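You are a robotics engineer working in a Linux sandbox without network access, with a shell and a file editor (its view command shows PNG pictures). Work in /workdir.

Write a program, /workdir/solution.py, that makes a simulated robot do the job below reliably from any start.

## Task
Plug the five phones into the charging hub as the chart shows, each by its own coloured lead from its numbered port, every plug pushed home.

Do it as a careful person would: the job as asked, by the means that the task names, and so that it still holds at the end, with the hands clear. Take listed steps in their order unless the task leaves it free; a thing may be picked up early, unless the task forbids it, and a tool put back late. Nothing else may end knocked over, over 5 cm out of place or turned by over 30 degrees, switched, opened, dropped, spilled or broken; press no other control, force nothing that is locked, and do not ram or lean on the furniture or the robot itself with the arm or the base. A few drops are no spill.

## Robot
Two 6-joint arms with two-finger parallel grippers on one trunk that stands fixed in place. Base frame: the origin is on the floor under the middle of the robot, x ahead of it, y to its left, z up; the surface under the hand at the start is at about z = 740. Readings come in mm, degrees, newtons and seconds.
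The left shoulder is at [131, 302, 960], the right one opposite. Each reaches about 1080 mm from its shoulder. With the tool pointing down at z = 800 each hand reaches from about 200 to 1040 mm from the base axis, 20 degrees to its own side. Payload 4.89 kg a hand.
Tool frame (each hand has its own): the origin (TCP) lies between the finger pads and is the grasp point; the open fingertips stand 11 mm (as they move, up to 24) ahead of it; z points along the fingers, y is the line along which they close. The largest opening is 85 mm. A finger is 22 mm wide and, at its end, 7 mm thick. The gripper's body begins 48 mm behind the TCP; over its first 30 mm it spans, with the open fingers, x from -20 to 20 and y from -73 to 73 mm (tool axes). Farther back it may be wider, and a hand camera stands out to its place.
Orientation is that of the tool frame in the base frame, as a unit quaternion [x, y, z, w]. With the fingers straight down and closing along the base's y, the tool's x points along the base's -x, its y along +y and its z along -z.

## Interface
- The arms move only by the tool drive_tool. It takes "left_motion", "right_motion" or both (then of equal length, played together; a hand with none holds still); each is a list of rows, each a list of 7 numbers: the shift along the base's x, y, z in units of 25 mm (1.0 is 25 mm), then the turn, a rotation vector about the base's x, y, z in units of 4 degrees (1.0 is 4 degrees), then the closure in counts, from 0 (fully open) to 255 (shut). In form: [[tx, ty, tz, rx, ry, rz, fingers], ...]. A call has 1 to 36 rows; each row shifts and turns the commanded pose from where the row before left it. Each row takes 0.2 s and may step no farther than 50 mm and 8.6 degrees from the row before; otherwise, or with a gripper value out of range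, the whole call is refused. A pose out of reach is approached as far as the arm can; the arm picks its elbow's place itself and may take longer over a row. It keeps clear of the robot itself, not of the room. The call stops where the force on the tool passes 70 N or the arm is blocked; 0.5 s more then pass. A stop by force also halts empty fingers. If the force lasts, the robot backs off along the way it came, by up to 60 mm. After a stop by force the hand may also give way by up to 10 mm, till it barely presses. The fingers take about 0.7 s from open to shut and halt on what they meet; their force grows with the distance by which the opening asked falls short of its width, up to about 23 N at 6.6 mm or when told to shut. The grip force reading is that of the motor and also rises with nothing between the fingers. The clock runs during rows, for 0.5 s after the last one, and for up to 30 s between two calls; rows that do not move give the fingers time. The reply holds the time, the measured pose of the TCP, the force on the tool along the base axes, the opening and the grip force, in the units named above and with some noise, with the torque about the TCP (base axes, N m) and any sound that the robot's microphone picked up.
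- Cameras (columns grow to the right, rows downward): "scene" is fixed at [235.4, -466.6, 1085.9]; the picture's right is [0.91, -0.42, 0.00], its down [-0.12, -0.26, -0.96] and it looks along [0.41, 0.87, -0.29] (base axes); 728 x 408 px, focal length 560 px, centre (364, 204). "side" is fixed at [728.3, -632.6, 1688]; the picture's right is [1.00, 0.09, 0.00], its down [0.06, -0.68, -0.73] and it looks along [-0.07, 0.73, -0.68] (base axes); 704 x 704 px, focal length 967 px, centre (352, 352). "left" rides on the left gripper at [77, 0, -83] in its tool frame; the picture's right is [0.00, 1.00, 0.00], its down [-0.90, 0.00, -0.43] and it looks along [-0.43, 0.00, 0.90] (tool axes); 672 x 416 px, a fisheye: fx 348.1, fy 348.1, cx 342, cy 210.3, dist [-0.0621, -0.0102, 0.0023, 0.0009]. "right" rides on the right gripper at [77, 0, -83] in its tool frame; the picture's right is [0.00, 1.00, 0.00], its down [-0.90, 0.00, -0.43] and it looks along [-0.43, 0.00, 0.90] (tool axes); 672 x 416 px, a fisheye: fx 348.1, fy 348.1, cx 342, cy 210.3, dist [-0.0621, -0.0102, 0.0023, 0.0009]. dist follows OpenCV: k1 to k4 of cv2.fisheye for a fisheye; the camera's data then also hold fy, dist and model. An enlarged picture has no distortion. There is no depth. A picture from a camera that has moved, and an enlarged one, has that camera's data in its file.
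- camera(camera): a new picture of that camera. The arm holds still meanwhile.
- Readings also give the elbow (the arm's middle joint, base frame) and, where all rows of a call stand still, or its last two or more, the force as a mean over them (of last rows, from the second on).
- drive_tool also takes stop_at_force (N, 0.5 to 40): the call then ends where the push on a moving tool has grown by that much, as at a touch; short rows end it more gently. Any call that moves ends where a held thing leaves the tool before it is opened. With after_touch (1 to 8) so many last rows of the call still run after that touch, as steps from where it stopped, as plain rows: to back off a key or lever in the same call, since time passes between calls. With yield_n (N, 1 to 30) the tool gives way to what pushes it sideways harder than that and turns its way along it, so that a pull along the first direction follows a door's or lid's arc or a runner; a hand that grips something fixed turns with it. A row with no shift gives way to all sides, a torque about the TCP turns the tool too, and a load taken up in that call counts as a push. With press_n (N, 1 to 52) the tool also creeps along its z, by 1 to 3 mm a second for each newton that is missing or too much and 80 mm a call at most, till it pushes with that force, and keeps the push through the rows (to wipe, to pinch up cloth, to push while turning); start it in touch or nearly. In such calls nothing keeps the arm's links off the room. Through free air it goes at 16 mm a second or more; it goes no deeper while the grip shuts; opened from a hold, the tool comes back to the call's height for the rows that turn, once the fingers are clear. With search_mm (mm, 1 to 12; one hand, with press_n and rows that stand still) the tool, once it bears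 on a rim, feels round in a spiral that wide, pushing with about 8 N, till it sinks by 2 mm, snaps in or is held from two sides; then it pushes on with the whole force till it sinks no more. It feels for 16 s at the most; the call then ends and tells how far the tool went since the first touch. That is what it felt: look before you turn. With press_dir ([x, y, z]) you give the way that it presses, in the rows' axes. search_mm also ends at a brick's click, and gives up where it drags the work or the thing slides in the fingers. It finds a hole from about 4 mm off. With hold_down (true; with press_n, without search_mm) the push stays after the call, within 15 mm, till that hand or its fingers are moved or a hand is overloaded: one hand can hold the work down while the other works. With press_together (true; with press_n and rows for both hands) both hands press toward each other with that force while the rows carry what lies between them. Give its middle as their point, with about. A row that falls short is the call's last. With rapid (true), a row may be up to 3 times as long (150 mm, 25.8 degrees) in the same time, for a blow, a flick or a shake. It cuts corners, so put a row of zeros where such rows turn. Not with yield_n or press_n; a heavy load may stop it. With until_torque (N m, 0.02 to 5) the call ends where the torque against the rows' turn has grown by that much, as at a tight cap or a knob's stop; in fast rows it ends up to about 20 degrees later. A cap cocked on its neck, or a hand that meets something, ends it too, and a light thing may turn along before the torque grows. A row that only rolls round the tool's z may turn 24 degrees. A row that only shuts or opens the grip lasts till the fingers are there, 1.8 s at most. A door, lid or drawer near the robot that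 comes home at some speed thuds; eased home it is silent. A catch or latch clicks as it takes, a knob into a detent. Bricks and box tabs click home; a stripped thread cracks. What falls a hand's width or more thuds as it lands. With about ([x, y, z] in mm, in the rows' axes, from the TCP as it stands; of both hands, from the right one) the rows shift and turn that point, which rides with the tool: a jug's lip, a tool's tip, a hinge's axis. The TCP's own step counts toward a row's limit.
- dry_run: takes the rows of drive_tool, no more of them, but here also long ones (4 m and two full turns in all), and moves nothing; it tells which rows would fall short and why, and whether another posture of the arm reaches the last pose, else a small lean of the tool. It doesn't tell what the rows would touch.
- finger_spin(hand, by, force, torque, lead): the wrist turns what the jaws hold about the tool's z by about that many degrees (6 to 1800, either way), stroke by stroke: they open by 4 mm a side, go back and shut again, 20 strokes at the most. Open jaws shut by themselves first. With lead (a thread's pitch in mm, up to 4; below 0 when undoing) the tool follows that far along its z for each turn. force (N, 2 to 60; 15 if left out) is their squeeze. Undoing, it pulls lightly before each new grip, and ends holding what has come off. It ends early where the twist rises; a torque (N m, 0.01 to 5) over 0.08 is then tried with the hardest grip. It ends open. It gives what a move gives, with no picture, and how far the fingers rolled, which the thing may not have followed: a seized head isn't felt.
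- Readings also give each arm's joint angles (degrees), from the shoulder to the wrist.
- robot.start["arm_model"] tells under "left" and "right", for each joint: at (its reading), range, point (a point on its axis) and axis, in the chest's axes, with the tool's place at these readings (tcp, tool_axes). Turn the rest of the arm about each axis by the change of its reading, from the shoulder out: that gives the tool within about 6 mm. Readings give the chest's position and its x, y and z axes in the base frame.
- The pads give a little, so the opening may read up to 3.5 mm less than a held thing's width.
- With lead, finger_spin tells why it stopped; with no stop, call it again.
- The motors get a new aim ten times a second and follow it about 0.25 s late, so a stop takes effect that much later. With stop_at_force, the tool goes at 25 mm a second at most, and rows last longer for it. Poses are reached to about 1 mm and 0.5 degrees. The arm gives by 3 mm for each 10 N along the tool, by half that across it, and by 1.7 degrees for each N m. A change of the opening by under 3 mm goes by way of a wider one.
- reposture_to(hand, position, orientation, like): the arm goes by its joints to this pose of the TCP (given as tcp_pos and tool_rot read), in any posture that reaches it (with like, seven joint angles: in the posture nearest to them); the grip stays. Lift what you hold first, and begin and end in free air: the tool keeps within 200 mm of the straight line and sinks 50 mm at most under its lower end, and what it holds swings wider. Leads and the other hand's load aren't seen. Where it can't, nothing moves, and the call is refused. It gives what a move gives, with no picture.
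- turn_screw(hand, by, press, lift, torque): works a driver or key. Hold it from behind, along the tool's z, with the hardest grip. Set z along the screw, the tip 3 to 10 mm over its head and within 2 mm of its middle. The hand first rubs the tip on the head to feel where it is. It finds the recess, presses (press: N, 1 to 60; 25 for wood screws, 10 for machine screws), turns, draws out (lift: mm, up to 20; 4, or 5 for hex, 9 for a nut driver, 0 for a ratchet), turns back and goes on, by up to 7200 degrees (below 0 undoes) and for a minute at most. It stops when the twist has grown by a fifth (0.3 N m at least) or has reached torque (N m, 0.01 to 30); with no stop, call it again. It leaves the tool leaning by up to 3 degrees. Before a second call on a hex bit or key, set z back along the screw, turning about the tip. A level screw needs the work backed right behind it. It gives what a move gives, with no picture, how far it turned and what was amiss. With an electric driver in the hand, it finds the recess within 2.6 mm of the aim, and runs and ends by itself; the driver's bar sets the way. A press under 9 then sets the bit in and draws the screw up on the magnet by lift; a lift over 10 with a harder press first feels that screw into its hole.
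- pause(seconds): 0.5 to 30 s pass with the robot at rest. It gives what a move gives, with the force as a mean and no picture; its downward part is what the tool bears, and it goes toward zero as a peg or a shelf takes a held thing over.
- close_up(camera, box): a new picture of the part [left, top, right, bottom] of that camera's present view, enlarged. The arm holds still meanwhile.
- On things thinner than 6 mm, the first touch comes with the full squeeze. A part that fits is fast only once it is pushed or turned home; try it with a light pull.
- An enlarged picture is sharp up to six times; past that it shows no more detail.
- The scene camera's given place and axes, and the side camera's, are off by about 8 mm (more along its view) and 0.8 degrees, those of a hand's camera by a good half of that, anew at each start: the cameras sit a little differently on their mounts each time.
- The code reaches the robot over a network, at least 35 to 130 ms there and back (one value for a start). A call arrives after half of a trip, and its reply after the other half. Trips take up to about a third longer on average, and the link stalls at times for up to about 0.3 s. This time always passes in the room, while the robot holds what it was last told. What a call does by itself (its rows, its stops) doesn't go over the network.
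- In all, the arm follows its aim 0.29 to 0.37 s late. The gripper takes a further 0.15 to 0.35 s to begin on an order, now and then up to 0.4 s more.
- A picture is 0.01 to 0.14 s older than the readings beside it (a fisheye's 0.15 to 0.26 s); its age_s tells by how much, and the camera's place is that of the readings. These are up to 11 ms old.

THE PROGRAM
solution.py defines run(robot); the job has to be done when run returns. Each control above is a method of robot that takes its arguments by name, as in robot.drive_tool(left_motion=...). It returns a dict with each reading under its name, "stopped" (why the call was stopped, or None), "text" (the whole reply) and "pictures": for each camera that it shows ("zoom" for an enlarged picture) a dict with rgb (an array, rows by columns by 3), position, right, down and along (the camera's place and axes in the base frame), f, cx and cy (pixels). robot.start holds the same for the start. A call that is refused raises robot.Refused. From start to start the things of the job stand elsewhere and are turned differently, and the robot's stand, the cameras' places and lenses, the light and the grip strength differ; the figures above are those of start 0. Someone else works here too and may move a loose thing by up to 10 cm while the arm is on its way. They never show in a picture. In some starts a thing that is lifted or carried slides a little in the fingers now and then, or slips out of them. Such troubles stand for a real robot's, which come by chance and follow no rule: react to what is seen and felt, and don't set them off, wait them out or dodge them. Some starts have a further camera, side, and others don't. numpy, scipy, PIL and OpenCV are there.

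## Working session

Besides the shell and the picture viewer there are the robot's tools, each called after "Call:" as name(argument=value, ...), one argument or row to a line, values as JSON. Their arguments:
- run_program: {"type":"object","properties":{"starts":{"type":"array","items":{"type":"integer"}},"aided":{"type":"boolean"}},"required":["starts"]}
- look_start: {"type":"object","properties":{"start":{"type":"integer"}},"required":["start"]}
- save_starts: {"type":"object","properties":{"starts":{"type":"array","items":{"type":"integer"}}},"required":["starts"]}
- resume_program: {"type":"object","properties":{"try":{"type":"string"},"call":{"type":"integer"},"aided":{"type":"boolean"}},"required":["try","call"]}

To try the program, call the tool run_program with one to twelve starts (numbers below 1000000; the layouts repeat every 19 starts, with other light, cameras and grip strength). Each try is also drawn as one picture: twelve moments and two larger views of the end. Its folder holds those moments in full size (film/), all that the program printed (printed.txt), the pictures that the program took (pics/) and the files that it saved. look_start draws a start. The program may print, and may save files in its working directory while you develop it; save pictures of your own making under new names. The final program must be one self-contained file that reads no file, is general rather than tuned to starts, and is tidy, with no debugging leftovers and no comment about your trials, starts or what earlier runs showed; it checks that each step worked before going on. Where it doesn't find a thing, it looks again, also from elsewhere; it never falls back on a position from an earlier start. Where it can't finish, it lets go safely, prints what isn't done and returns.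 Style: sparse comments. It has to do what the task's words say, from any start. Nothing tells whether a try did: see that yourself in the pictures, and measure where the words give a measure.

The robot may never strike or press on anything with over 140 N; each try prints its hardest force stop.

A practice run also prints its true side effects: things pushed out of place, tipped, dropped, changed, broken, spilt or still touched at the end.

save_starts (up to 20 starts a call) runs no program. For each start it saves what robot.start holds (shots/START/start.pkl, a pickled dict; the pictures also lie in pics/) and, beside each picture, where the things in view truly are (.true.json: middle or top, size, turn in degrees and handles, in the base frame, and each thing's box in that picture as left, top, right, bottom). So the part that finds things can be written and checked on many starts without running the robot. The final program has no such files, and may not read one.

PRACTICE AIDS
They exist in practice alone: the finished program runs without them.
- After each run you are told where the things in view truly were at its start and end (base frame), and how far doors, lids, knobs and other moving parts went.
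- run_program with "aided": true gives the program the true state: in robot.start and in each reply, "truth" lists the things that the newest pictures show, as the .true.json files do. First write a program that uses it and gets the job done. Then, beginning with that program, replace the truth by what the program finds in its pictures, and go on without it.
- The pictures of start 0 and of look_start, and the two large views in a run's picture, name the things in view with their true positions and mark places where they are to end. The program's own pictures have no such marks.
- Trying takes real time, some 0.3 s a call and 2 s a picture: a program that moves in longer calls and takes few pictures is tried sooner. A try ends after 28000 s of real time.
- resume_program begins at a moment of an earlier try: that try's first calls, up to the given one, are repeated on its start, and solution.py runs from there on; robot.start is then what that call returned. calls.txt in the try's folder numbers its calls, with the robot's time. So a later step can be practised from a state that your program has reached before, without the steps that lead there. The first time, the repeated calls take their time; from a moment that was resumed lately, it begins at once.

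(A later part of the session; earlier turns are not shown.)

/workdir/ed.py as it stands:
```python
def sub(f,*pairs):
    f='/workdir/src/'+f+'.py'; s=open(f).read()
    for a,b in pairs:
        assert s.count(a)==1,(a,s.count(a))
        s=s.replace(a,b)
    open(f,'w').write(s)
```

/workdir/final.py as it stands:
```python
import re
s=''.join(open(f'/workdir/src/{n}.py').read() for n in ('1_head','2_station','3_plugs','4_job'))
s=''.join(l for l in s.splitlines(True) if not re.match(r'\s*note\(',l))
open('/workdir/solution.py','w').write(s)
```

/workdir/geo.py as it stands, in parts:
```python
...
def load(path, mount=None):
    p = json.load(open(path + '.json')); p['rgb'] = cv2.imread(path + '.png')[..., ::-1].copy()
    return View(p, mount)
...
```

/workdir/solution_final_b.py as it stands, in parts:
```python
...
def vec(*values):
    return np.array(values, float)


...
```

Call:
run_program(
  starts=[5016,5018,5019,5021,5023,5024,5025,5026,5027,5029,5031,5034],
)

```text
start 5016: the program ran to its end; ended at 640 s after 343 calls; force stops 0; side effects: none; picture: runs/026_start5016/film.png
truly, at the start (base frame, mm): red charging lead middle [545.0, 560.0, 742.0]; wide red plug middle [648.0, 531.0, 744.0], turned -85.0 degrees; narrow red plug middle [640.0, 606.0, 744.0], turned -85.0 degrees; green charging lead middle [531.0, 329.0, 742.0]; wide green plug middle [627.0, 375.0, 744.0], turned -86.0 degrees; narrow green plug middle [634.0, 299.0, 744.0], turned -86.0 degrees; blue charging lead middle [554.0, 290.0, 743.0]; wide blue plug middle [656.0, 259.0, 744.0], turned -86.0 degrees; narrow blue plug middle [650.0, 335.0, 744.0], turned -86.0 degrees; yellow charging lead middle [450.0, 245.0, 744.0]; wide yellow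 plug middle [535.0, 303.0, 745.0], turned -78.0 degrees; narrow yellow plug middle [558.0, 235.0, 744.0], turned -78.0 degrees; orange charging lead middle [547.0, -23.0, 742.0]; wide orange plug middle [619.0, 39.0, 744.0], turned -56.0 degrees; narrow orange plug middle [660.0, -25.0, 744.0], turned -56.0 degrees; spray pump middle [520.0, -80.0, 784.0], turned -90.0 degrees
truly, at the end (base frame, mm): red charging lead middle [626.0, 486.0, 759.0]; wide red plug middle [712.0, 385.0, 776.0], turned -90.0 degrees; narrow red plug middle [711.0, 585.0, 776.0], turned -90.0 degrees; green charging lead middle [634.0, 306.0, 762.0]; wide green plug middle [712.0, 425.0, 776.0], turned -90.0 degrees; narrow green plug middle [711.0, 185.0, 776.0], turned -90.0 degrees; blue charging lead middle [625.0, 404.0, 761.0]; wide blue plug middle [712.0, 305.0, 777.0], turned -90.0 degrees; narrow blue plug middle [711.0, 505.0, 776.0], turned -90.0 degrees; yellow charging lead middle [633.0, 226.0, 762.0]; wide yellow plug middle [712.0, 345.0, 776.0], turned -90.0 degrees; narrow yellow plug middle [711.0, 106.0, 776.0], turned -91.0 degrees; orange charging lead middle [636.0, 150.0, 759.0]; wide orange plug middle [712.0, 265.0, 776.0], turned -90.0 degrees; narrow orange plug middle [711.0, 25.0, 776.0], turned -90.0 degrees; white customer phone middle [795.0, 585.0, 776.0], turned -90.0 degrees
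All ten plugs are home.

start 5018: the program ran to its end; ended at 701 s after 344 calls; force stops 0; side effects: none; picture: runs/026_start5018/film.png
truly, at the start (base frame, mm): red charging lead middle [579.0, 543.0, 742.0]; wide red plug middle [683.0, 517.0, 744.0], turned -84.0 degrees; narrow red plug middle [673.0, 592.0, 744.0], turned -84.0 degrees; green charging lead middle [512.0, 468.0, 742.0]; wide green plug middle [619.0, 474.0, 744.0], turned -107.0 degrees; narrow green plug middle [596.0, 402.0, 744.0], turned -107.0 degrees; blue charging lead middle [513.0, 316.0, 743.0]; wide blue plug middle [610.0, 280.0, 744.0], turned -85.0 degrees; narrow blue plug middle [615.0, 357.0, 744.0], turned -86.0 degrees; yellow charging lead middle [457.0, 247.0, 742.0]; wide yellow plug middle [555.0, 290.0, 744.0], turned -89.0 degrees; narrow yellow plug middle [558.0, 213.0, 744.0], turned -88.0 degrees; orange charging lead middle [591.0, 54.0, 742.0]; wide orange plug middle [680.0, 114.0, 744.0], turned -77.0 degrees; narrow orange plug middle [696.0, 40.0, 744.0], turned -77.0 degrees; spray pump middle [520.0, -80.0, 784.0], turned -90.0 degrees
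truly, at the end (base frame, mm): red charging lead middle [626.0, 485.0, 759.0]; wide red plug middle [712.0, 385.0, 776.0], turned -90.0 degrees; narrow red plug middle [711.0, 585.0, 776.0], turned -90.0 degrees; green charging lead middle [633.0, 306.0, 764.0]; wide green plug middle [712.0, 425.0, 776.0], turned -90.0 degrees; narrow green plug middle [711.0, 185.0, 776.0], turned -90.0 degrees; blue charging lead middle [625.0, 405.0, 760.0]; wide blue plug middle [712.0, 305.0, 776.0], turned -90.0 degrees; narrow blue plug middle [711.0, 505.0, 776.0], turned -90.0 degrees; yellow charging lead middle [634.0, 225.0, 760.0]; wide yellow plug middle [712.0, 345.0, 776.0], turned -90.0 degrees; narrow yellow plug middle [711.0, 105.0, 776.0], turned -90.0 degrees; orange charging lead middle [635.0, 145.0, 759.0]; wide orange plug middle [712.0, 265.0, 776.0], turned -90.0 degrees; narrow orange plug middle [711.0, 25.0, 776.0], turned -90.0 degrees; white customer phone middle [795.0, 585.0, 776.0], turned -90.0 degrees
All ten plugs are home.

start 5019: the program ran to its end; ended at 760 s after 387 calls; force stops 0; side effects: none; picture: runs/026_start5019/film.png
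truly, at the start (base frame, mm): red charging lead middle [470.0, 434.0, 743.0]; wide red plug middle [573.0, 464.0, 745.0], turned -53.0 degrees; narrow red plug middle [527.0, 524.0, 744.0], turned -53.0 degrees; green charging lead middle [593.0, 451.0, 742.0]; wide green plug middle [700.0, 448.0, 744.0], turned -113.0 degrees; narrow green plug middle [670.0, 378.0, 744.0], turned -113.0 degrees; blue charging lead middle [562.0, 280.0, 742.0]; wide blue plug middle [645.0, 213.0, 744.0], turned -108.0 degrees; narrow blue plug middle [668.0, 286.0, 744.0], turned -108.0 degrees; yellow charging lead middle [489.0, 79.0, 742.0]; wide yellow plug middle [558.0, 161.0, 744.0], turned -61.0 degrees; narrow yellow plug middle [594.0, 94.0, 744.0], turned -61.0 degrees; orange charging lead middle [608.0, 82.0, 742.0]; wide orange plug middle [709.0, 123.0, 744.0], turned -130.0 degrees; narrow orange plug middle [660.0, 65.0, 744.0], turned -130.0 degrees; spray pump middle [520.0, -130.0, 784.0], turned -90.0 degrees
truly, at the end (base frame, mm): red charging lead middle [627.0, 433.0, 760.0]; wide red plug middle [712.0, 335.0, 776.0], turned -90.0 degrees; narrow red plug middle [711.0, 535.0, 776.0], turned -90.0 degrees; green charging lead middle [633.0, 256.0, 764.0]; wide green plug middle [712.0, 375.0, 776.0], turned -90.0 degrees; narrow green plug middle [711.0, 135.0, 776.0], turned -90.0 degrees; blue charging lead middle [626.0, 354.0, 758.0]; wide blue plug middle [712.0, 255.0, 776.0], turned -90.0 degrees; narrow blue plug middle [711.0, 455.0, 776.0], turned -90.0 degrees; yellow charging lead middle [635.0, 176.0, 759.0]; wide yellow plug middle [712.0, 295.0, 776.0], turned -90.0 degrees; narrow yellow plug middle [711.0, 55.0, 776.0], turned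 -90.0 degrees; orange charging lead middle [644.0, 85.0, 761.0]; wide orange plug middle [712.0, 215.0, 776.0], turned -90.0 degrees; narrow orange plug middle [711.0, -25.0, 776.0], turned -90.0 degrees; white customer phone middle [795.0, 535.0, 776.0], turned -90.0 degrees
All ten plugs are home.

start 5021: the program ran to its end; ended at 588 s after 307 calls; force stops 0; side effects: none; picture: runs/026_start5021/film.png
truly, at the start (base frame, mm): red charging lead middle [580.0, 577.0, 742.0]; wide red plug middle [673.0, 523.0, 744.0], turned -100.0 degrees; narrow red plug middle [684.0, 598.0, 744.0], turned -100.0 degrees; green charging lead middle [576.0, 398.0, 742.0]; wide green plug middle [664.0, 460.0, 744.0], turned -76.0 degrees; narrow green plug middle [681.0, 386.0, 744.0], turned -76.0 degrees; blue charging lead middle [559.0, 195.0, 742.0]; wide blue plug middle [664.0, 178.0, 744.0], turned -79.0 degrees; narrow blue plug middle [648.0, 252.0, 744.0], turned -79.0 degrees; yellow charging lead middle [491.0, 196.0, 743.0]; wide yellow plug middle [597.0, 213.0, 745.0], turned -100.0 degrees; narrow yellow plug middle [580.0, 140.0, 744.0], turned -101.0 degrees; orange charging lead middle [527.0, 88.0, 742.0]; wide orange plug middle [634.0, 82.0, 744.0], turned -114.0 degrees; narrow orange plug middle [601.0, 13.0, 744.0], turned -114.0 degrees; spray pump middle [520.0, -80.0, 784.0], turned -90.0 degrees
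truly, at the end (base frame, mm): red charging lead middle [626.0, 486.0, 759.0]; wide red plug middle [712.0, 385.0, 776.0], turned -90.0 degrees; narrow red plug middle [711.0, 585.0, 776.0], turned -90.0 degrees; green charging lead middle [633.0, 306.0, 763.0]; wide green plug middle [712.0, 425.0, 776.0], turned -90.0 degrees; narrow green plug middle [711.0, 185.0, 776.0], turned -90.0 degrees; blue charging lead middle [625.0, 405.0, 761.0]; wide blue plug middle [712.0, 305.0, 776.0], turned -90.0 degrees; narrow blue plug middle [711.0, 505.0, 776.0], turned -90.0 degrees; yellow charging lead middle [635.0, 226.0, 758.0]; wide yellow plug middle [712.0, 345.0, 776.0], turned -90.0 degrees; narrow yellow plug middle [711.0, 105.0, 776.0], turned -90.0 degrees; orange charging lead middle [634.0, 146.0, 759.0]; wide orange plug middle [712.0, 265.0, 776.0], turned -90.0 degrees; narrow orange plug middle [711.0, 26.0, 776.0], turned -90.0 degrees; white customer phone middle [795.0, 585.0, 776.0], turned -90.0 degrees
All ten plugs are home.

start 5023: the program ran to its end; ended at 668 s after 348 calls; force stops 1, the hardest at 70 N; side effects: none; picture: runs/026_start5023/film.png
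truly, at the start (base frame, mm): red charging lead middle [672.0, 654.0, 742.0]; wide red plug middle [774.0, 620.0, 744.0], turned -88.0 degrees; narrow red plug middle [770.0, 696.0, 744.0], turned -88.0 degrees; green charging lead middle [608.0, 425.0, 744.0]; wide green plug middle [679.0, 506.0, 744.0], turned -61.0 degrees; narrow green plug middle [712.0, 439.0, 744.0], turned -63.0 degrees; blue charging lead middle [617.0, 338.0, 744.0]; wide blue plug middle [721.0, 308.0, 744.0], turned -84.0 degrees; narrow blue plug middle [710.0, 382.0, 744.0], turned -83.0 degrees; yellow charging lead middle [711.0, 172.0, 742.0]; wide yellow plug middle [810.0, 214.0, 744.0], turned -88.0 degrees; narrow yellow plug middle [811.0, 138.0, 744.0], turned -88.0 degrees; orange charging lead middle [639.0, 36.0, 742.0]; wide orange plug middle [711.0, 109.0, 744.0], turned -58.0 degrees; narrow orange plug middle [750.0, 44.0, 744.0], turned -58.0 degrees; spray bottle middle [610.0, -203.0, 778.0], turned -90.0 degrees
truly, at the end (base frame, mm): red charging lead middle [725.0, 536.0, 759.0]; wide red plug middle [812.0, 435.0, 776.0], turned -90.0 degrees; narrow red plug middle [811.0, 635.0, 776.0], turned -90.0 degrees; green charging lead middle [733.0, 355.0, 763.0]; wide green plug middle [812.0, 475.0, 776.0], turned -90.0 degrees; narrow green plug middle [811.0, 235.0, 776.0], turned -90.0 degrees; blue charging lead middle [725.0, 455.0, 761.0]; wide blue plug middle [812.0, 355.0, 776.0], turned -90.0 degrees; narrow blue plug middle [811.0, 555.0, 776.0], turned -90.0 degrees; yellow charging lead middle [735.0, 276.0, 759.0]; wide yellow plug middle [812.0, 395.0, 776.0], turned -90.0 degrees; narrow yellow plug middle [811.0, 156.0, 776.0], turned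 -91.0 degrees; orange charging lead middle [734.0, 198.0, 760.0]; wide orange plug middle [812.0, 315.0, 776.0], turned -90.0 degrees; narrow orange plug middle [811.0, 75.0, 776.0], turned -90.0 degrees; white customer phone middle [895.0, 635.0, 776.0], turned -90.0 degrees
All ten plugs are home.

start 5024: the program ran to its end; ended at 668 s after 332 calls; force stops 0; side effects: none; picture: runs/026_start5024/film.png
truly, at the start (base frame, mm): red charging lead middle [544.0, 525.0, 742.0]; wide red plug middle [641.0, 480.0, 744.0], turned -94.0 degrees; narrow red plug middle [645.0, 556.0, 744.0], turned -94.0 degrees; green charging lead middle [644.0, 406.0, 742.0]; wide green plug middle [747.0, 436.0, 744.0], turned -95.0 degrees; narrow green plug middle [739.0, 360.0, 744.0], turned -95.0 degrees; blue charging lead middle [662.0, 361.0, 744.0]; wide blue plug middle [761.0, 319.0, 744.0], turned -92.0 degrees; narrow blue plug middle [763.0, 395.0, 744.0], turned -93.0 degrees; yellow charging lead middle [697.0, 289.0, 742.0]; wide yellow plug middle [801.0, 263.0, 744.0], turned -125.0 degrees; narrow yellow plug middle [757.0, 201.0, 744.0], turned -125.0 degrees; orange charging lead middle [585.0, 86.0, 742.0]; wide orange plug middle [671.0, 151.0, 744.0], turned -74.0 degrees; narrow orange plug middle [691.0, 77.0, 744.0], turned -74.0 degrees; spray pump middle [620.0, -30.0, 784.0], turned -90.0 degrees
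truly, at the end (base frame, mm): red charging lead middle [725.0, 536.0, 759.0]; wide red plug middle [812.0, 436.0, 776.0], turned -90.0 degrees; narrow red plug middle [811.0, 635.0, 776.0], turned -90.0 degrees; green charging lead middle [733.0, 356.0, 764.0]; wide green plug middle [812.0, 475.0, 776.0], turned -90.0 degrees; narrow green plug middle [811.0, 235.0, 776.0], turned -90.0 degrees; blue charging lead middle [724.0, 455.0, 762.0]; wide blue plug middle [812.0, 356.0, 776.0], turned -90.0 degrees; narrow blue plug middle [811.0, 555.0, 776.0], turned -90.0 degrees; yellow charging lead middle [736.0, 278.0, 758.0]; wide yellow plug middle [812.0, 395.0, 776.0], turned -90.0 degrees; narrow yellow plug middle [811.0, 155.0, 776.0], turned -90.0 degrees; orange charging lead middle [735.0, 195.0, 760.0]; wide orange plug middle [812.0, 315.0, 776.0], turned -90.0 degrees; narrow orange plug middle [811.0, 75.0, 776.0], turned -90.0 degrees; white customer phone middle [895.0, 635.0, 776.0], turned -90.0 degrees
All ten plugs are home.

start 5025: the program ran to its end; ended at 683 s after 356 calls; force stops 0; side effects: none; picture: runs/026_start5025/film.png
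truly, at the start (base frame, mm): red charging lead middle [632.0, 524.0, 742.0]; wide red plug middle [739.0, 511.0, 744.0], turned -76.0 degrees; narrow red plug middle [719.0, 585.0, 744.0], turned -76.0 degrees; green charging lead middle [539.0, 400.0, 742.0]; wide green plug middle [639.0, 437.0, 744.0], turned -90.0 degrees; narrow green plug middle [638.0, 361.0, 744.0], turned -90.0 degrees; blue charging lead middle [630.0, 230.0, 742.0]; wide blue plug middle [722.0, 176.0, 744.0], turned -99.0 degrees; narrow blue plug middle [733.0, 252.0, 744.0], turned -99.0 degrees; yellow charging lead middle [499.0, 246.0, 743.0]; wide yellow plug middle [585.0, 311.0, 744.0], turned -74.0 degrees; narrow yellow plug middle [604.0, 238.0, 744.0], turned -74.0 degrees; orange charging lead middle [606.0, 41.0, 742.0]; wide orange plug middle [707.0, 76.0, 744.0], turned -92.0 degrees; narrow orange plug middle [704.0, 0.0, 744.0], turned -92.0 degrees; spray pump middle [570.0, -80.0, 784.0], turned -90.0 degrees
truly, at the end (base frame, mm): red charging lead middle [676.0, 486.0, 759.0]; wide red plug middle [762.0, 385.0, 776.0], turned -90.0 degrees; narrow red plug middle [761.0, 586.0, 776.0], turned -90.0 degrees; green charging lead middle [684.0, 306.0, 762.0]; wide green plug middle [762.0, 425.0, 776.0], turned -90.0 degrees; narrow green plug middle [761.0, 185.0, 776.0], turned -90.0 degrees; blue charging lead middle [675.0, 405.0, 761.0]; wide blue plug middle [762.0, 305.0, 776.0], turned -90.0 degrees; narrow blue plug middle [761.0, 506.0, 776.0], turned -90.0 degrees; yellow charging lead middle [685.0, 226.0, 760.0]; wide yellow plug middle [762.0, 345.0, 776.0], turned -90.0 degrees; narrow yellow plug middle [761.0, 105.0, 776.0], turned -90.0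 degrees; orange charging lead middle [685.0, 145.0, 759.0]; wide orange plug middle [762.0, 265.0, 776.0], turned -90.0 degrees; narrow orange plug middle [761.0, 25.0, 776.0], turned -90.0 degrees; white customer phone middle [845.0, 585.0, 776.0], turned -90.0 degrees
All ten plugs are home.

start 5026: the program ran to its end; ended at 948 s after 417 calls; force stops 0; side effects: none; picture: runs/026_start5026/film.png
truly, at the start (base frame, mm): red charging lead middle [618.0, 649.0, 742.0]; wide red plug middle [702.0, 583.0, 744.0], turned -107.0 degrees; narrow red plug middle [724.0, 656.0, 744.0], turned -107.0 degrees; green charging lead middle [490.0, 444.0, 742.0]; wide green plug middle [598.0, 444.0, 744.0], turned -111.0 degrees; narrow green plug middle [570.0, 373.0, 744.0], turned -111.0 degrees; blue charging lead middle [599.0, 253.0, 742.0]; wide blue plug middle [682.0, 180.0, 744.0], turned -81.0 degrees; narrow blue plug middle [669.0, 255.0, 744.0], turned -81.0 degrees; yellow charging lead middle [526.0, 304.0, 742.0]; wide yellow plug middle [634.0, 310.0, 744.0], turned -108.0 degrees; narrow yellow plug middle [609.0, 238.0, 744.0], turned -108.0 degrees; orange charging lead middle [429.0, 181.0, 742.0]; wide orange plug middle [536.0, 165.0, 744.0], turned -119.0 degrees; narrow orange plug middle [497.0, 99.0, 744.0], turned -119.0 degrees; spray pump middle [520.0, -80.0, 784.0], turned -90.0 degrees
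truly, at the end (base frame, mm): red charging lead middle [626.0, 486.0, 758.0]; wide red plug middle [712.0, 385.0, 776.0], turned -90.0 degrees; narrow red plug middle [711.0, 586.0, 776.0], turned -90.0 degrees; green charging lead middle [634.0, 306.0, 760.0]; wide green plug middle [712.0, 425.0, 776.0], turned -90.0 degrees; narrow green plug middle [711.0, 186.0, 776.0], turned -90.0 degrees; blue charging lead middle [637.0, 421.0, 765.0]; wide blue plug middle [712.0, 305.0, 776.0], turned -90.0 degrees; narrow blue plug middle [711.0, 505.0, 776.0], turned -90.0 degrees; yellow charging lead middle [634.0, 225.0, 761.0]; wide yellow plug middle [712.0, 345.0, 776.0], turned -90.0 degrees; narrow yellow plug middle [711.0, 105.0, 776.0], turned -90.0 degrees; orange charging lead middle [635.0, 145.0, 758.0]; wide orange plug middle [712.0, 265.0, 776.0], turned -90.0 degrees; narrow orange plug middle [711.0, 25.0, 776.0], turned -90.0 degrees; white customer phone middle [795.0, 585.0, 776.0], turned -90.0 degrees
All ten plugs are home.

start 5027: the program ran to its end; ended at 1012 s after 463 calls; force stops 0; side effects: none; picture: runs/026_start5027/film.png
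truly, at the start (base frame, mm): red charging lead middle [504.0, 484.0, 743.0]; wide red plug middle [598.0, 433.0, 744.0], turned -98.0 degrees; narrow red plug middle [608.0, 508.0, 744.0], turned -98.0 degrees; green charging lead middle [585.0, 495.0, 742.0]; wide green plug middle [691.0, 504.0, 744.0], turned -106.0 degrees; narrow green plug middle [669.0, 431.0, 744.0], turned -106.0 degrees; blue charging lead middle [561.0, 261.0, 743.0]; wide blue plug middle [667.0, 301.0, 745.0], turned -56.0 degrees; narrow blue plug middle [609.0, 347.0, 744.0], turned -52.0 degrees; yellow charging lead middle [564.0, 240.0, 744.0]; wide yellow plug middle [684.0, 239.0, 744.0], turned -111.0 degrees; narrow yellow plug middle [623.0, 162.0, 744.0], turned -109.0 degrees; orange charging lead middle [561.0, 64.0, 742.0]; wide orange plug middle [666.0, 42.0, 744.0], turned -123.0 degrees; narrow orange plug middle [624.0, -21.0, 744.0], turned -123.0 degrees; spray pump middle [520.0, -80.0, 784.0], turned -90.0 degrees
truly, at the end (base frame, mm): red charging lead middle [627.0, 482.0, 758.0]; wide red plug middle [712.0, 385.0, 776.0], turned -90.0 degrees; narrow red plug middle [711.0, 585.0, 776.0], turned -90.0 degrees; green charging lead middle [635.0, 305.0, 761.0]; wide green plug middle [712.0, 425.0, 776.0], turned -90.0 degrees; narrow green plug middle [711.0, 185.0, 776.0], turned -90.0 degrees; blue charging lead middle [626.0, 407.0, 761.0]; wide blue plug middle [712.0, 305.0, 776.0], turned -90.0 degrees; narrow blue plug middle [711.0, 505.0, 776.0], turned -90.0 degrees; yellow charging lead middle [635.0, 228.0, 761.0]; wide yellow plug middle [712.0, 345.0, 776.0], turned -90.0 degrees; narrow yellow plug middle [711.0, 105.0, 776.0],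 turned -90.0 degrees; orange charging lead middle [635.0, 146.0, 758.0]; wide orange plug middle [712.0, 265.0, 776.0], turned -90.0 degrees; narrow orange plug middle [711.0, 25.0, 776.0], turned -90.0 degrees; white customer phone middle [795.0, 585.0, 776.0], turned -90.0 degrees
All ten plugs are home.

start 5029: the program ran to its end; ended at 769 s after 377 calls; force stops 0; side effects: none; picture: runs/026_start5029/film.png
truly, at the start (base frame, mm): red charging lead middle [654.0, 549.0, 742.0]; wide red plug middle [762.0, 565.0, 744.0], turned -62.0 degrees; narrow red plug middle [721.0, 629.0, 744.0], turned -62.0 degrees; green charging lead middle [616.0, 497.0, 744.0]; wide green plug middle [723.0, 499.0, 745.0], turned -111.0 degrees; narrow green plug middle [695.0, 427.0, 744.0], turned -110.0 degrees; blue charging lead middle [619.0, 359.0, 742.0]; wide blue plug middle [716.0, 314.0, 744.0], turned -94.0 degrees; narrow blue plug middle [720.0, 390.0, 744.0], turned -94.0 degrees; yellow charging lead middle [615.0, 170.0, 742.0]; wide yellow plug middle [716.0, 205.0, 744.0], turned -92.0 degrees; narrow yellow plug middle [712.0, 129.0, 744.0], turned -92.0 degrees; orange charging lead middle [488.0, 134.0, 742.0]; wide orange plug middle [583.0, 184.0, 744.0], turned -83.0 degrees; narrow orange plug middle [591.0, 108.0, 744.0], turned -83.0 degrees; spray pump middle [570.0, -80.0, 784.0], turned -90.0 degrees
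truly, at the end (base frame, mm): red charging lead middle [675.0, 485.0, 759.0]; wide red plug middle [762.0, 385.0, 776.0], turned -90.0 degrees; narrow red plug middle [761.0, 585.0, 776.0], turned -90.0 degrees; green charging lead middle [683.0, 306.0, 765.0]; wide green plug middle [762.0, 425.0, 776.0], turned -90.0 degrees; narrow green plug middle [761.0, 185.0, 776.0], turned -90.0 degrees; blue charging lead middle [676.0, 405.0, 759.0]; wide blue plug middle [762.0, 305.0, 776.0], turned -90.0 degrees; narrow blue plug middle [761.0, 505.0, 776.0], turned -90.0 degrees; yellow charging lead middle [685.0, 225.0, 759.0]; wide yellow plug middle [762.0, 345.0, 776.0], turned -90.0 degrees; narrow yellow plug middle [761.0, 105.0, 776.0], turned -90.0 degrees; orange charging lead middle [684.0, 146.0, 760.0]; wide orange plug middle [762.0, 265.0, 776.0], turned -90.0 degrees; narrow orange plug middle [761.0, 25.0, 776.0], turned -90.0 degrees; white customer phone middle [845.0, 585.0, 776.0], turned -90.0 degrees
All ten plugs are home.

start 5031: the program ran to its end; ended at 613 s after 318 calls; force stops 0; side effects: none; picture: runs/026_start5031/film.png
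truly, at the start (base frame, mm): red charging lead middle [583.0, 584.0, 742.0]; wide red plug middle [690.0, 592.0, 744.0], turned -67.0 degrees; narrow red plug middle [657.0, 660.0, 744.0], turned -65.0 degrees; green charging lead middle [572.0, 503.0, 744.0]; wide green plug middle [674.0, 500.0, 744.0], turned -115.0 degrees; narrow green plug middle [654.0, 430.0, 744.0], turned -117.0 degrees; blue charging lead middle [514.0, 315.0, 742.0]; wide blue plug middle [620.0, 294.0, 744.0], turned -80.0 degrees; narrow blue plug middle [605.0, 369.0, 744.0], turned -80.0 degrees; yellow charging lead middle [526.0, 184.0, 742.0]; wide yellow plug middle [626.0, 225.0, 744.0], turned -89.0 degrees; narrow yellow plug middle [626.0, 149.0, 744.0], turned -89.0 degrees; orange charging lead middle [454.0, 109.0, 743.0]; wide orange plug middle [532.0, 182.0, 745.0], turned -68.0 degrees; narrow orange plug middle [560.0, 111.0, 744.0], turned -68.0 degrees; spray pump middle [520.0, -80.0, 784.0], turned -90.0 degrees
truly, at the end (base frame, mm): red charging lead middle [625.0, 485.0, 760.0]; wide red plug middle [712.0, 385.0, 776.0], turned -90.0 degrees; narrow red plug middle [711.0, 585.0, 776.0], turned -90.0 degrees; green charging lead middle [634.0, 306.0, 763.0]; wide green plug middle [712.0, 425.0, 776.0], turned -90.0 degrees; narrow green plug middle [711.0, 185.0, 776.0], turned -90.0 degrees; blue charging lead middle [626.0, 405.0, 759.0]; wide blue plug middle [712.0, 305.0, 776.0], turned -90.0 degrees; narrow blue plug middle [711.0, 505.0, 776.0], turned -90.0 degrees; yellow charging lead middle [633.0, 226.0, 764.0]; wide yellow plug middle [712.0, 345.0, 776.0], turned -90.0 degrees; narrow yellow plug middle [711.0, 105.0, 776.0], turned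 -90.0 degrees; orange charging lead middle [634.0, 146.0, 761.0]; wide orange plug middle [712.0, 265.0, 776.0], turned -90.0 degrees; narrow orange plug middle [711.0, 25.0, 776.0], turned -90.0 degrees; white customer phone middle [795.0, 585.0, 776.0], turned -90.0 degrees
All ten plugs are home.

start 5034: the program ran to its end; ended at 628 s after 335 calls; force stops 0; side effects: none; picture: runs/026_start5034/film.png
truly, at the start (base frame, mm): red charging lead middle [685.0, 526.0, 742.0]; wide red plug middle [792.0, 520.0, 744.0], turned -72.0 degrees; narrow red plug middle [768.0, 592.0, 744.0], turned -72.0 degrees; green charging lead middle [608.0, 380.0, 742.0]; wide green plug middle [715.0, 382.0, 744.0], turned -110.0 degrees; narrow green plug middle [688.0, 311.0, 744.0], turned -110.0 degrees; blue charging lead middle [686.0, 349.0, 744.0]; wide blue plug middle [781.0, 302.0, 744.0], turned -93.0 degrees; narrow blue plug middle [784.0, 378.0, 744.0], turned -93.0 degrees; yellow charging lead middle [684.0, 156.0, 742.0]; wide yellow plug middle [773.0, 216.0, 744.0], turned -77.0 degrees; narrow yellow plug middle [789.0, 142.0, 744.0], turned -77.0 degrees; orange charging lead middle [656.0, -17.0, 742.0]; wide orange plug middle [747.0, 36.0, 744.0], turned -78.0 degrees; narrow orange plug middle [762.0, -38.0, 744.0], turned -78.0 degrees; spray pump middle [620.0, -80.0, 784.0], turned -90.0 degrees
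truly, at the end (base frame, mm): red charging lead middle [726.0, 486.0, 759.0]; wide red plug middle [812.0, 385.0, 776.0], turned -90.0 degrees; narrow red plug middle [811.0, 585.0, 776.0], turned -90.0 degrees; green charging lead middle [733.0, 305.0, 763.0]; wide green plug middle [812.0, 425.0, 776.0], turned -90.0 degrees; narrow green plug middle [811.0, 186.0, 776.0], turned -91.0 degrees; blue charging lead middle [726.0, 406.0, 762.0]; wide blue plug middle [812.0, 305.0, 776.0], turned -90.0 degrees; narrow blue plug middle [811.0, 505.0, 776.0], turned -90.0 degrees; yellow charging lead middle [735.0, 225.0, 759.0]; wide yellow plug middle [812.0, 345.0, 776.0], turned -90.0 degrees; narrow yellow plug middle [811.0, 105.0, 776.0], turned -90.0 degrees; orange charging lead middle [734.0, 147.0, 760.0]; wide orange plug middle [812.0, 265.0, 776.0], turned -90.0 degrees; narrow orange plug middle [811.0, 25.0, 776.0], turned -90.0 degrees; white customer phone middle [895.0, 585.0, 776.0], turned -90.0 degrees
All ten plugs are home.
```

```bash
cd /workdir && python3 - <<'E'
import json,glob,numpy as np
np.set_printoptions(suppress=True,precision=0)
L=[l.split() for l in open('/workdir/runs/026_start5023/calls.txt')]
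P=sorted(glob.glob('/workdir/runs/026_start5023/pics/*.json'))[4:]
t=0;out=[];k=0
for l in L:
    d=float(l[1])-t;t=float(l[1])
    if l[3]!='drive_tool':
        p=np.array(json.load(open(P[k]))['position'])-[825,395,740]
        out.append(f'[c{l[0]} p{P[k].split("/")[-1][:3]} {p[0]:.0f},{p[1]:.0f},{p[2]:.0f}]');k+=1
    else: out.append(f'{d:.1f}')
print(' '.join(out[24:]))
E
```

```text
[c25 p031 -212,-20,620] [c26 p032 -212,-20,620] 4.5 [c28 p034 -30,-239,236] 1.4 [c30 p037 -31,-214,236] 1.3 [c32 p039 -33,-255,235] 6.1 [c34 p042 -147,227,201] 2.0 [c36 p044 -78,288,200] 2.1 [c38 p046 -77,162,200] 2.2 1.8 1.0 2.6 1.0 1.4 2.3 [c46 p056 -132,222,162] 10.6 [c48 p059 -112,40,138] 1.0 1.0 4.2 1.3 [c53 p065 -93,40,138] 1.6 4.2 [c56 p069 -212,-20,619] [c57 p070 -212,-20,619] 4.5 [c59 p072 -33,-240,236] 1.4 [c61 p075 -32,-214,236] 1.2 [c63 p077 -34,-255,236] 6.3 [c65 p080 -164,259,201] 2.0 [c67 p082 -94,325,201] 2.2 [c69 p084 -92,194,200] 1.9 3.4 1.0 1.0 2.6 1.0 1.4 2.4 [c78 p095 -116,198,161] 5.3 [c80 p098 -111,239,140] 1.0 1.0 0.9 3.9 1.3 [c86 p105 -91,240,140] 1.6 4.8 [c89 p108 -211,-20,620] [c90 p109 -211,-20,620] 4.5 [c92 p112 -31,-241,235] 1.4 [c94 p114 -33,-216,234] 1.8 [c96 p116 -35,-264,234] 3.4 [c98 p118 -111,-254,199] 2.0 [c100 p121 -43,-190,199] 2.2 [c102 p123 -38,-320,200] 2.2 2.0 1.0 2.6 1.0 1.2 1.0 1.5 3.0 [c112 p134 -118,-259,162] 4.0 [c114 p137 -110,-241,140] 1.1 1.0 0.9 4.4 1.3 [c120 p143 -92,-239,143] 1.7 4.6 [c123 p147 -211,-19,620] [c124 p148 -211,-19,620] 6.3 [c126 p151 -112,-178,200] 2.0 [c128 p153 -41,-113,199] 2.2 [c130 p155 -43,-244,199] 2.2 1.8 1.0 2.6 1.5 3.0 [c137 p163 -121,-173,161] 10.5 [c139 p166 -113,1,138] 1.2 1.0 4.3 1.4 [c144 p171 -94,-1,139] 1.6 4.3 [c147 p175 -209,-20,619] [c148 p176 -209,-20,619] 6.2 [c150 p178 -171,-348,200] 2.0 [c152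 p180 -100,-284,201] 2.2 [c154 p182 -103,-417,200] 2.5 2.6 1.0 1.0 2.4 1.0 0.9 1.4 2.4 [c164 p193 -142,-390,163] 4.9 [c166 p196 -108,-319,140] 1.1 3.8 1.4 [c170 p200 -91,-320,142] 1.7 4.8 [c173 p203 -210,-21,618] [c174 p204 -210,-21,618] 5.8 [c176 p207 -186,-254,201] 2.0 [c178 p209 -117,-188,199] 2.3 [c180 p211 -113,-314,199] 2.3 2.6 1.0 2.6 1.0 1.6 2.3 [c188 p220 -154,-293,163] 10.4 [c190 p222 -112,-80,139] 1.0 4.0 1.2 [c194 p227 -92,-80,139] 1.6 4.2 [c197 p230 -211,-20,621] [c198 p231 -211,-20,621] 2.7 4.2 2.4 1.4 0.9 12.3 13.2 6.5 1.0 1.8 2.0 5.0 [c211 p246 -211,-18,620] [c212 p247 -211,-18,620] 4.8 [c214 p250 -337,126,200] 2.0 [c216 p252 -268,191,198] 2.2 [c218 p254 -268,62,198] 2.0 1.8 1.0 2.5 1.0 1.6 2.4 [c226 p262 -319,121,160] 10.6 [c228 p265 -122,81,130] 1.0 4.3 2.1 [c232 p269 -101,79,133] 1.7 4.4 [c235 p272 -212,-19,620] [c236 p273 -212,-19,620] 4.7 [c238 p275 -264,-23,201] 2.0 [c240 p277 -196,43,200] 2.1 [c242 p280 -195,-86,201] 2.1 4.0 2.6 1.0 1.6 2.3 [c249 p287 -200,55,161] 10.5 [c251 p290 -112,-159,138] 1.1 0.9 4.2 1.4 [c256 p295 -98,-160,137] 1.6 4.4 [c259 p298 -210,-21,621] [c260 p299 -210,-21,621] 2.3 4.4 2.6 1.0 1.3 1.1 12.1 13.5 12.9 1.0 1.4 1.9 5.1 [c274 p315 -212,-19,620] [c275 p316 -212,-19,620] 4.4 [c277 p318 -336,-2,201] 2.0 [c279 p321 -268,64,199] 2.1 [c281 p323 -269,-67,201] 2.0 1.8 2.6 1.0 1.4 2.4 [c288 p330 -317,-1,162] 10.8 [c290 p332 -112,-40,139] 1.1 1.0 4.2 1.4 [c295 p338 -94,-39,139] 1.6 4.2 [c298 p341 -212,-20,620] [c299 p342 -212,-20,620] 4.8 [c301 p344 -297,99,200] 2.0 [c303 p346 -228,166,201] 2.2 [c305 p348 -224,35,201] 2.2 4.2 1.0 2.6 1.0 0.9 1.8 2.4 [c314 p358 -222,25,159] 9.6 [c316 p360 -109,159,140] 1.1 0.9 1.0 1.0 1.0 1.0 0.9 3.9 1.4 [c326 p370 -92,159,139] 1.7 3.9 [c329 p373 -38,-285,229] 1.7 [c331 p375 -32,-240,236] 1.9 [c333 p377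 -31,-160,236] 1.9 [c335 p380 -31,-81,238] 1.7 [c337 p382 -30,-41,236] 1.7 [c339 p384 -30,-0,237] 1.8 [c341 p386 -31,39,239] 1.7 [c343 p388 -31,80,238] 1.8 [c345 p390 -30,159,239] 1.9 [c347 p392 -31,241,238] 1.4
```

View /workdir/runs/026_start5023/film.png

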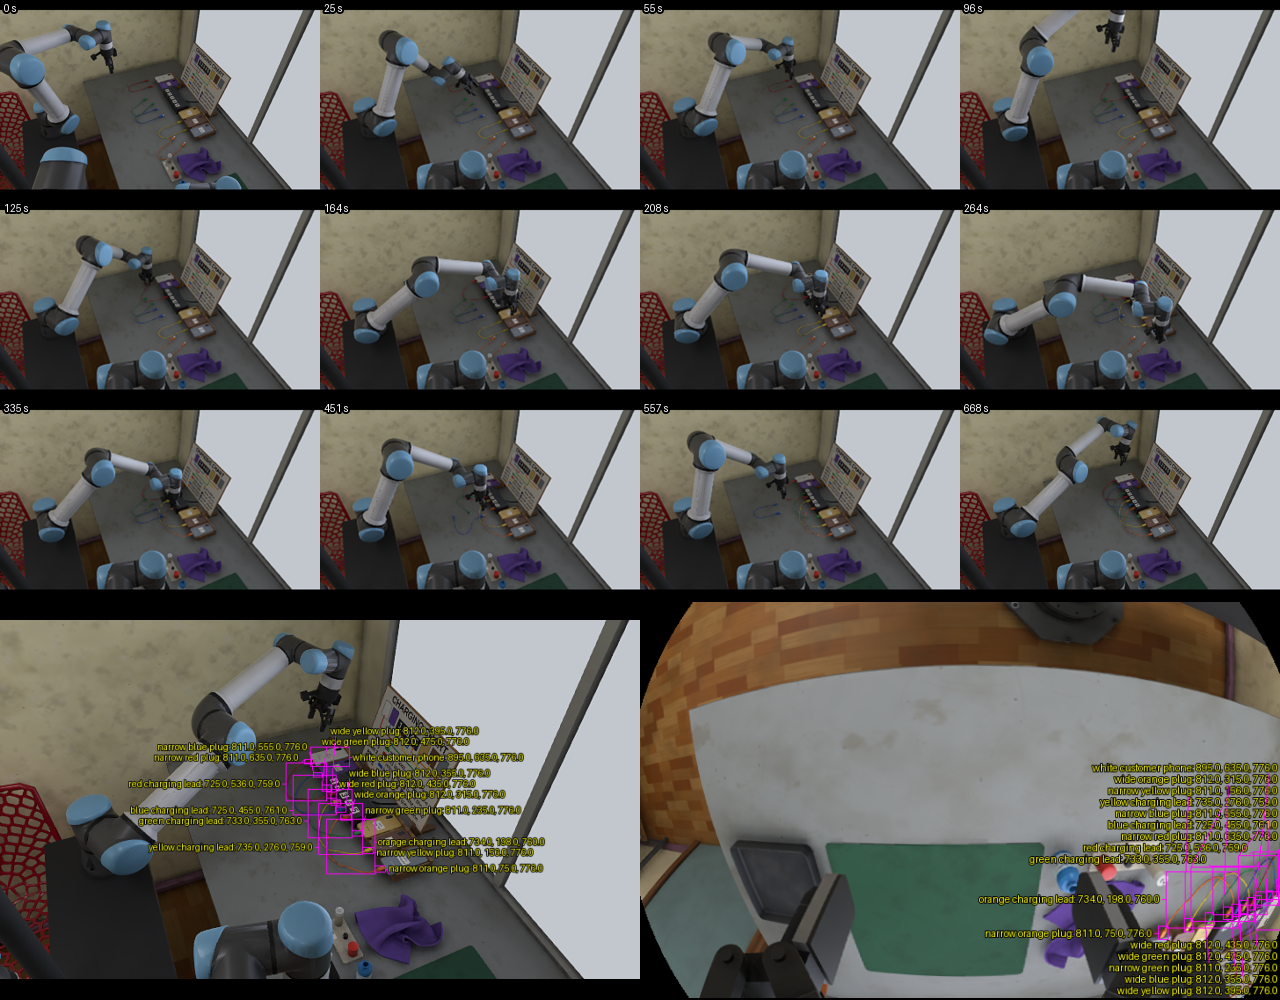

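```bash
cd /workdir && cat > solution.py <<'E'
def run(robot):
    print(robot.start['stopped'])
    print('\n'.join(l for l in robot.start['text'].splitlines() if not l.startswith(('right','chest')) and 'range' not in l)[:900])
E
python3 - <<'E'
import pickle,glob,numpy as np,re,collections
c=collections.Counter();ex={}
for f in sorted(glob.glob('/workdir/runs/0*/log.pkl')):
    if int(f.split('/')[-2][:3])<13: continue
    fh=open(f,'rb');i=0
    while True:
        try:n,kw,r=pickle.load(fh)
        except Exception:break
        if n=='drive_tool':
            extra=[l for l in r['text'].splitlines() if not l.startswith(('left_','right_','time_s','chest','heard'))]
            for l in extra+[str(r['stopped'])]:
                k=re.sub(r'-?\d+\.?\d*','#',l)[:170];c[k]+=1;ex.setdefault(k,(f.split('/')[-2],i,r['left_tcp_pos']))
        i+=1
for k,v in c.most_common():print(v,k,ex[k])
E
```

```text
13173 left joints allow a turn about the tool's z of: [#, #] ('013_start0', 2, [498.8, 330.4, 1031.3])
12680 None ('013_start0', 1, [438.8, 491.2, 1088.0])
1076 stopped in row # (left hand): the force on the tool changed by as much as was asked; the commanded pose now lies on the row's line, as far along as the tool got ('013_start0', 46, [712.6, 584.8, 797.1])
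45 right joints allow a turn about the tool's z of: [#, #] ('013_start0', 1, [438.8, 491.2, 1088.0])
11 left hand out of reach, approached as far as the arm can: row # (row #: joint # at its end (# is at the shoulder); short by # mm and # degrees) ('013_start7', 301, [834.3, 109.9, 869.4])
8 left hand out of reach, approached as far as the arm can: row # (row #: the arm would meet the robot's body; short by # mm and # degrees) ('019_start4000', 424, [325.0, 386.4, 786.2])
```

Call:
resume_program(
  try="026_start5023",
  call=31,
)

```text
start 5023: the program ran to its end; ended at 48 s after 0 calls; force stops 0; side effects: none; picture: runs/027_start5023/film.png
truly, at the start (base frame, mm): red charging lead middle [672.0, 654.0, 742.0]; wide red plug middle [774.0, 620.0, 744.0], turned -88.0 degrees; narrow red plug middle [770.0, 696.0, 744.0], turned -88.0 degrees; green charging lead middle [608.0, 425.0, 744.0]; wide green plug middle [679.0, 506.0, 744.0], turned -61.0 degrees; narrow green plug middle [712.0, 439.0, 744.0], turned -63.0 degrees; blue charging lead middle [617.0, 338.0, 744.0]; wide blue plug middle [721.0, 308.0, 744.0], turned -84.0 degrees; narrow blue plug middle [710.0, 382.0, 744.0], turned -83.0 degrees; yellow charging lead middle [711.0, 172.0, 742.0]; wide yellow plug middle [810.0, 214.0, 744.0], turned -88.0 degrees; narrow yellow plug middle [811.0, 138.0, 744.0], turned -88.0 degrees; orange charging lead middle [639.0, 36.0, 742.0]; wide orange plug middle [711.0, 109.0, 744.0], turned -58.0 degrees; narrow orange plug middle [750.0, 44.0, 744.0], turned -58.0 degrees; spray bottle middle [610.0, -203.0, 778.0], turned -90.0 degrees
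truly, at the end (base frame, mm): red charging lead middle [672.0, 654.0, 742.0]; wide red plug middle [774.0, 620.0, 744.0], turned -88.0 degrees; narrow red plug middle [770.0, 696.0, 744.0], turned -88.0 degrees; green charging lead middle [608.0, 425.0, 744.0]; wide green plug middle [679.0, 506.0, 744.0], turned -61.0 degrees; narrow green plug middle [712.0, 439.0, 744.0], turned -63.0 degrees; blue charging lead middle [617.0, 338.0, 744.0]; wide blue plug middle [721.0, 308.0, 744.0], turned -84.0 degrees; narrow blue plug middle [710.0, 382.0, 744.0], turned -83.0 degrees; yellow charging lead middle [711.0, 172.0, 742.0]; wide yellow plug middle [810.0, 214.0, 744.0], turned -88.0 degrees; narrow yellow plug middle [811.0, 138.0, 744.0], turned -88.0 degrees; orange charging lead middle [639.0, 36.0, 742.0]; wide orange plug middle [711.0, 109.0, 744.0], turned -58.0 degrees; narrow orange plug middle [750.0, 44.0, 744.0], turned -58.0 degrees; brown customer phone middle [895.0, 155.0, 776.0], turned -90.0 degrees
None
time_s: 47.8
left_tcp_pos: [836.7, 139.1, 871.8]
left_tool_rot: [-0.001, 0.986, 0.0, -0.169]
left_wrist_force: [0.0, -0.1, 1.4]
left_torque: [0.03, 0.0, -0.02]
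left_width: 85.2
left_grasp_force: 0.1
left_joint angles: [9.6, 75.7, 0.0, 4.4, 60.8, 86.8, 9.1]
left_elbow: [463.2, 347.7, 1064.7]
left hand out of reach, approached as far as the arm can: row 2 (row 2: joint 3 at its end (1 is at the shoulder); short by 9.0 mm and 0.0 degrees)
left joints allow a turn about the tool's z of: [180.0, -160.0]
```

Call:
resume_program(
  try="026_start5023",
  call=328,
)

```text
start 5023: the program ran to its end; ended at 649 s after 0 calls; force stops 0; side effects: none; picture: runs/028_start5023/film.png
truly, at the start (base frame, mm): red charging lead middle [672.0, 654.0, 742.0]; wide red plug middle [774.0, 620.0, 744.0], turned -88.0 degrees; narrow red plug middle [770.0, 696.0, 744.0], turned -88.0 degrees; green charging lead middle [608.0, 425.0, 744.0]; wide green plug middle [679.0, 506.0, 744.0], turned -61.0 degrees; narrow green plug middle [712.0, 439.0, 744.0], turned -63.0 degrees; blue charging lead middle [617.0, 338.0, 744.0]; wide blue plug middle [721.0, 308.0, 744.0], turned -84.0 degrees; narrow blue plug middle [710.0, 382.0, 744.0], turned -83.0 degrees; yellow charging lead middle [711.0, 172.0, 742.0]; wide yellow plug middle [810.0, 214.0, 744.0], turned -88.0 degrees; narrow yellow plug middle [811.0, 138.0, 744.0], turned -88.0 degrees; orange charging lead middle [639.0, 36.0, 742.0]; wide orange plug middle [711.0, 109.0, 744.0], turned -58.0 degrees; narrow orange plug middle [750.0, 44.0, 744.0], turned -58.0 degrees; spray bottle middle [610.0, -203.0, 778.0], turned -90.0 degrees
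truly, at the end (base frame, mm): red charging lead middle [724.0, 536.0, 763.0]; wide red plug middle [812.0, 435.0, 776.0], turned -90.0 degrees; narrow red plug middle [811.0, 635.0, 776.0], turned -90.0 degrees; green charging lead middle [605.0, 423.0, 743.0]; wide green plug middle [669.0, 506.0, 744.0], turned -65.0 degrees; narrow green plug middle [714.0, 440.0, 744.0], turned -61.0 degrees; blue charging lead middle [620.0, 344.0, 743.0]; wide blue plug middle [721.0, 308.0, 744.0], turned -86.0 degrees; narrow blue plug middle [718.0, 379.0, 744.0], turned -91.0 degrees; yellow charging lead middle [713.0, 316.0, 753.0]; wide yellow plug middle [812.0, 395.0, 776.0], turned -90.0 degrees; narrow yellow plug middle [785.0, 193.0, 744.0], turned -133.0 degrees; orange charging lead middle [721.0, 172.0, 752.0]; wide orange plug middle [788.0, 307.0, 745.0], turned -39.0 degrees; narrow orange plug middle [811.0, 76.0, 776.0], turned -90.0 degrees; brown customer phone middle [895.0, 155.0, 776.0], turned -90.0 degrees
None
time_s: 648.5
left_tcp_pos: [838.7, 115.6, 869.3]
left_tool_rot: [0.0, 0.988, 0.004, -0.151]
left_wrist_force: [0.1, 0.0, 1.1]
left_torque: [0.02, 0.02, -0.02]
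left_width: 85.2
left_grasp_force: 0.1
left_joint angles: [11.3, 76.4, 0.0, 3.4, 62.7, 87.1, 10.9]
left_elbow: [462.2, 334.7, 1059.7]
left hand out of reach, approached as far as the arm can: row 15 (row 15: joint 3 at its end (1 is at the shoulder); short by 20.0 mm and 1.0 degrees)
left joints allow a turn about the tool's z of: [180.0, -160.0]
```

```bash
cd /workdir && cp -r src src_026 && python3 - <<'E'
from ed import sub
sub('4_job',("vec(-18, y, 200), (0, -20, 0))","vec(-18, y, 200), (0, -8, 0))"))
E
cat > light.py <<'E'


# ---- development only ----
import pickle as _pk, sys as _sys
class _Log:
    def __init__(s, robot):
        s._r, s.start, s.Refused, s.log = robot, robot.start, robot.Refused, []
    def __getattr__(s, name):
        def call(**kw):
            r = getattr(s._r, name)(**kw)
            f = _sys._getframe(1); st = []
            while f and len(st) < 6: st.append(f'{f.f_code.co_name}:{f.f_lineno}'); f = f.f_back
            s.log.append((name, kw, {k: v for k, v in r.items() if k != 'pictures'}, st))
            if r.get('stopped') and 'as much as was asked' not in r['stopped']:
                print('HARD', len(s.log), r['stopped'], st, r['left_tcp_pos'], r['left_wrist_force'], r['left_width'])
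            if 'out of reach' in r['text']: print('reach', len(s.log), st[3:5])
            return r
        return call
_run = run
def run(robot):
    log = _Log(robot)
    _run(log)
    _pk.dump(log.log, open('light.pkl', 'wb'))
E
python3 final.py; cat light.py >> solution.py; python3 -c "import solution"; rm -rf runs/02[345789]*/pics
```

```text
(no output)
```

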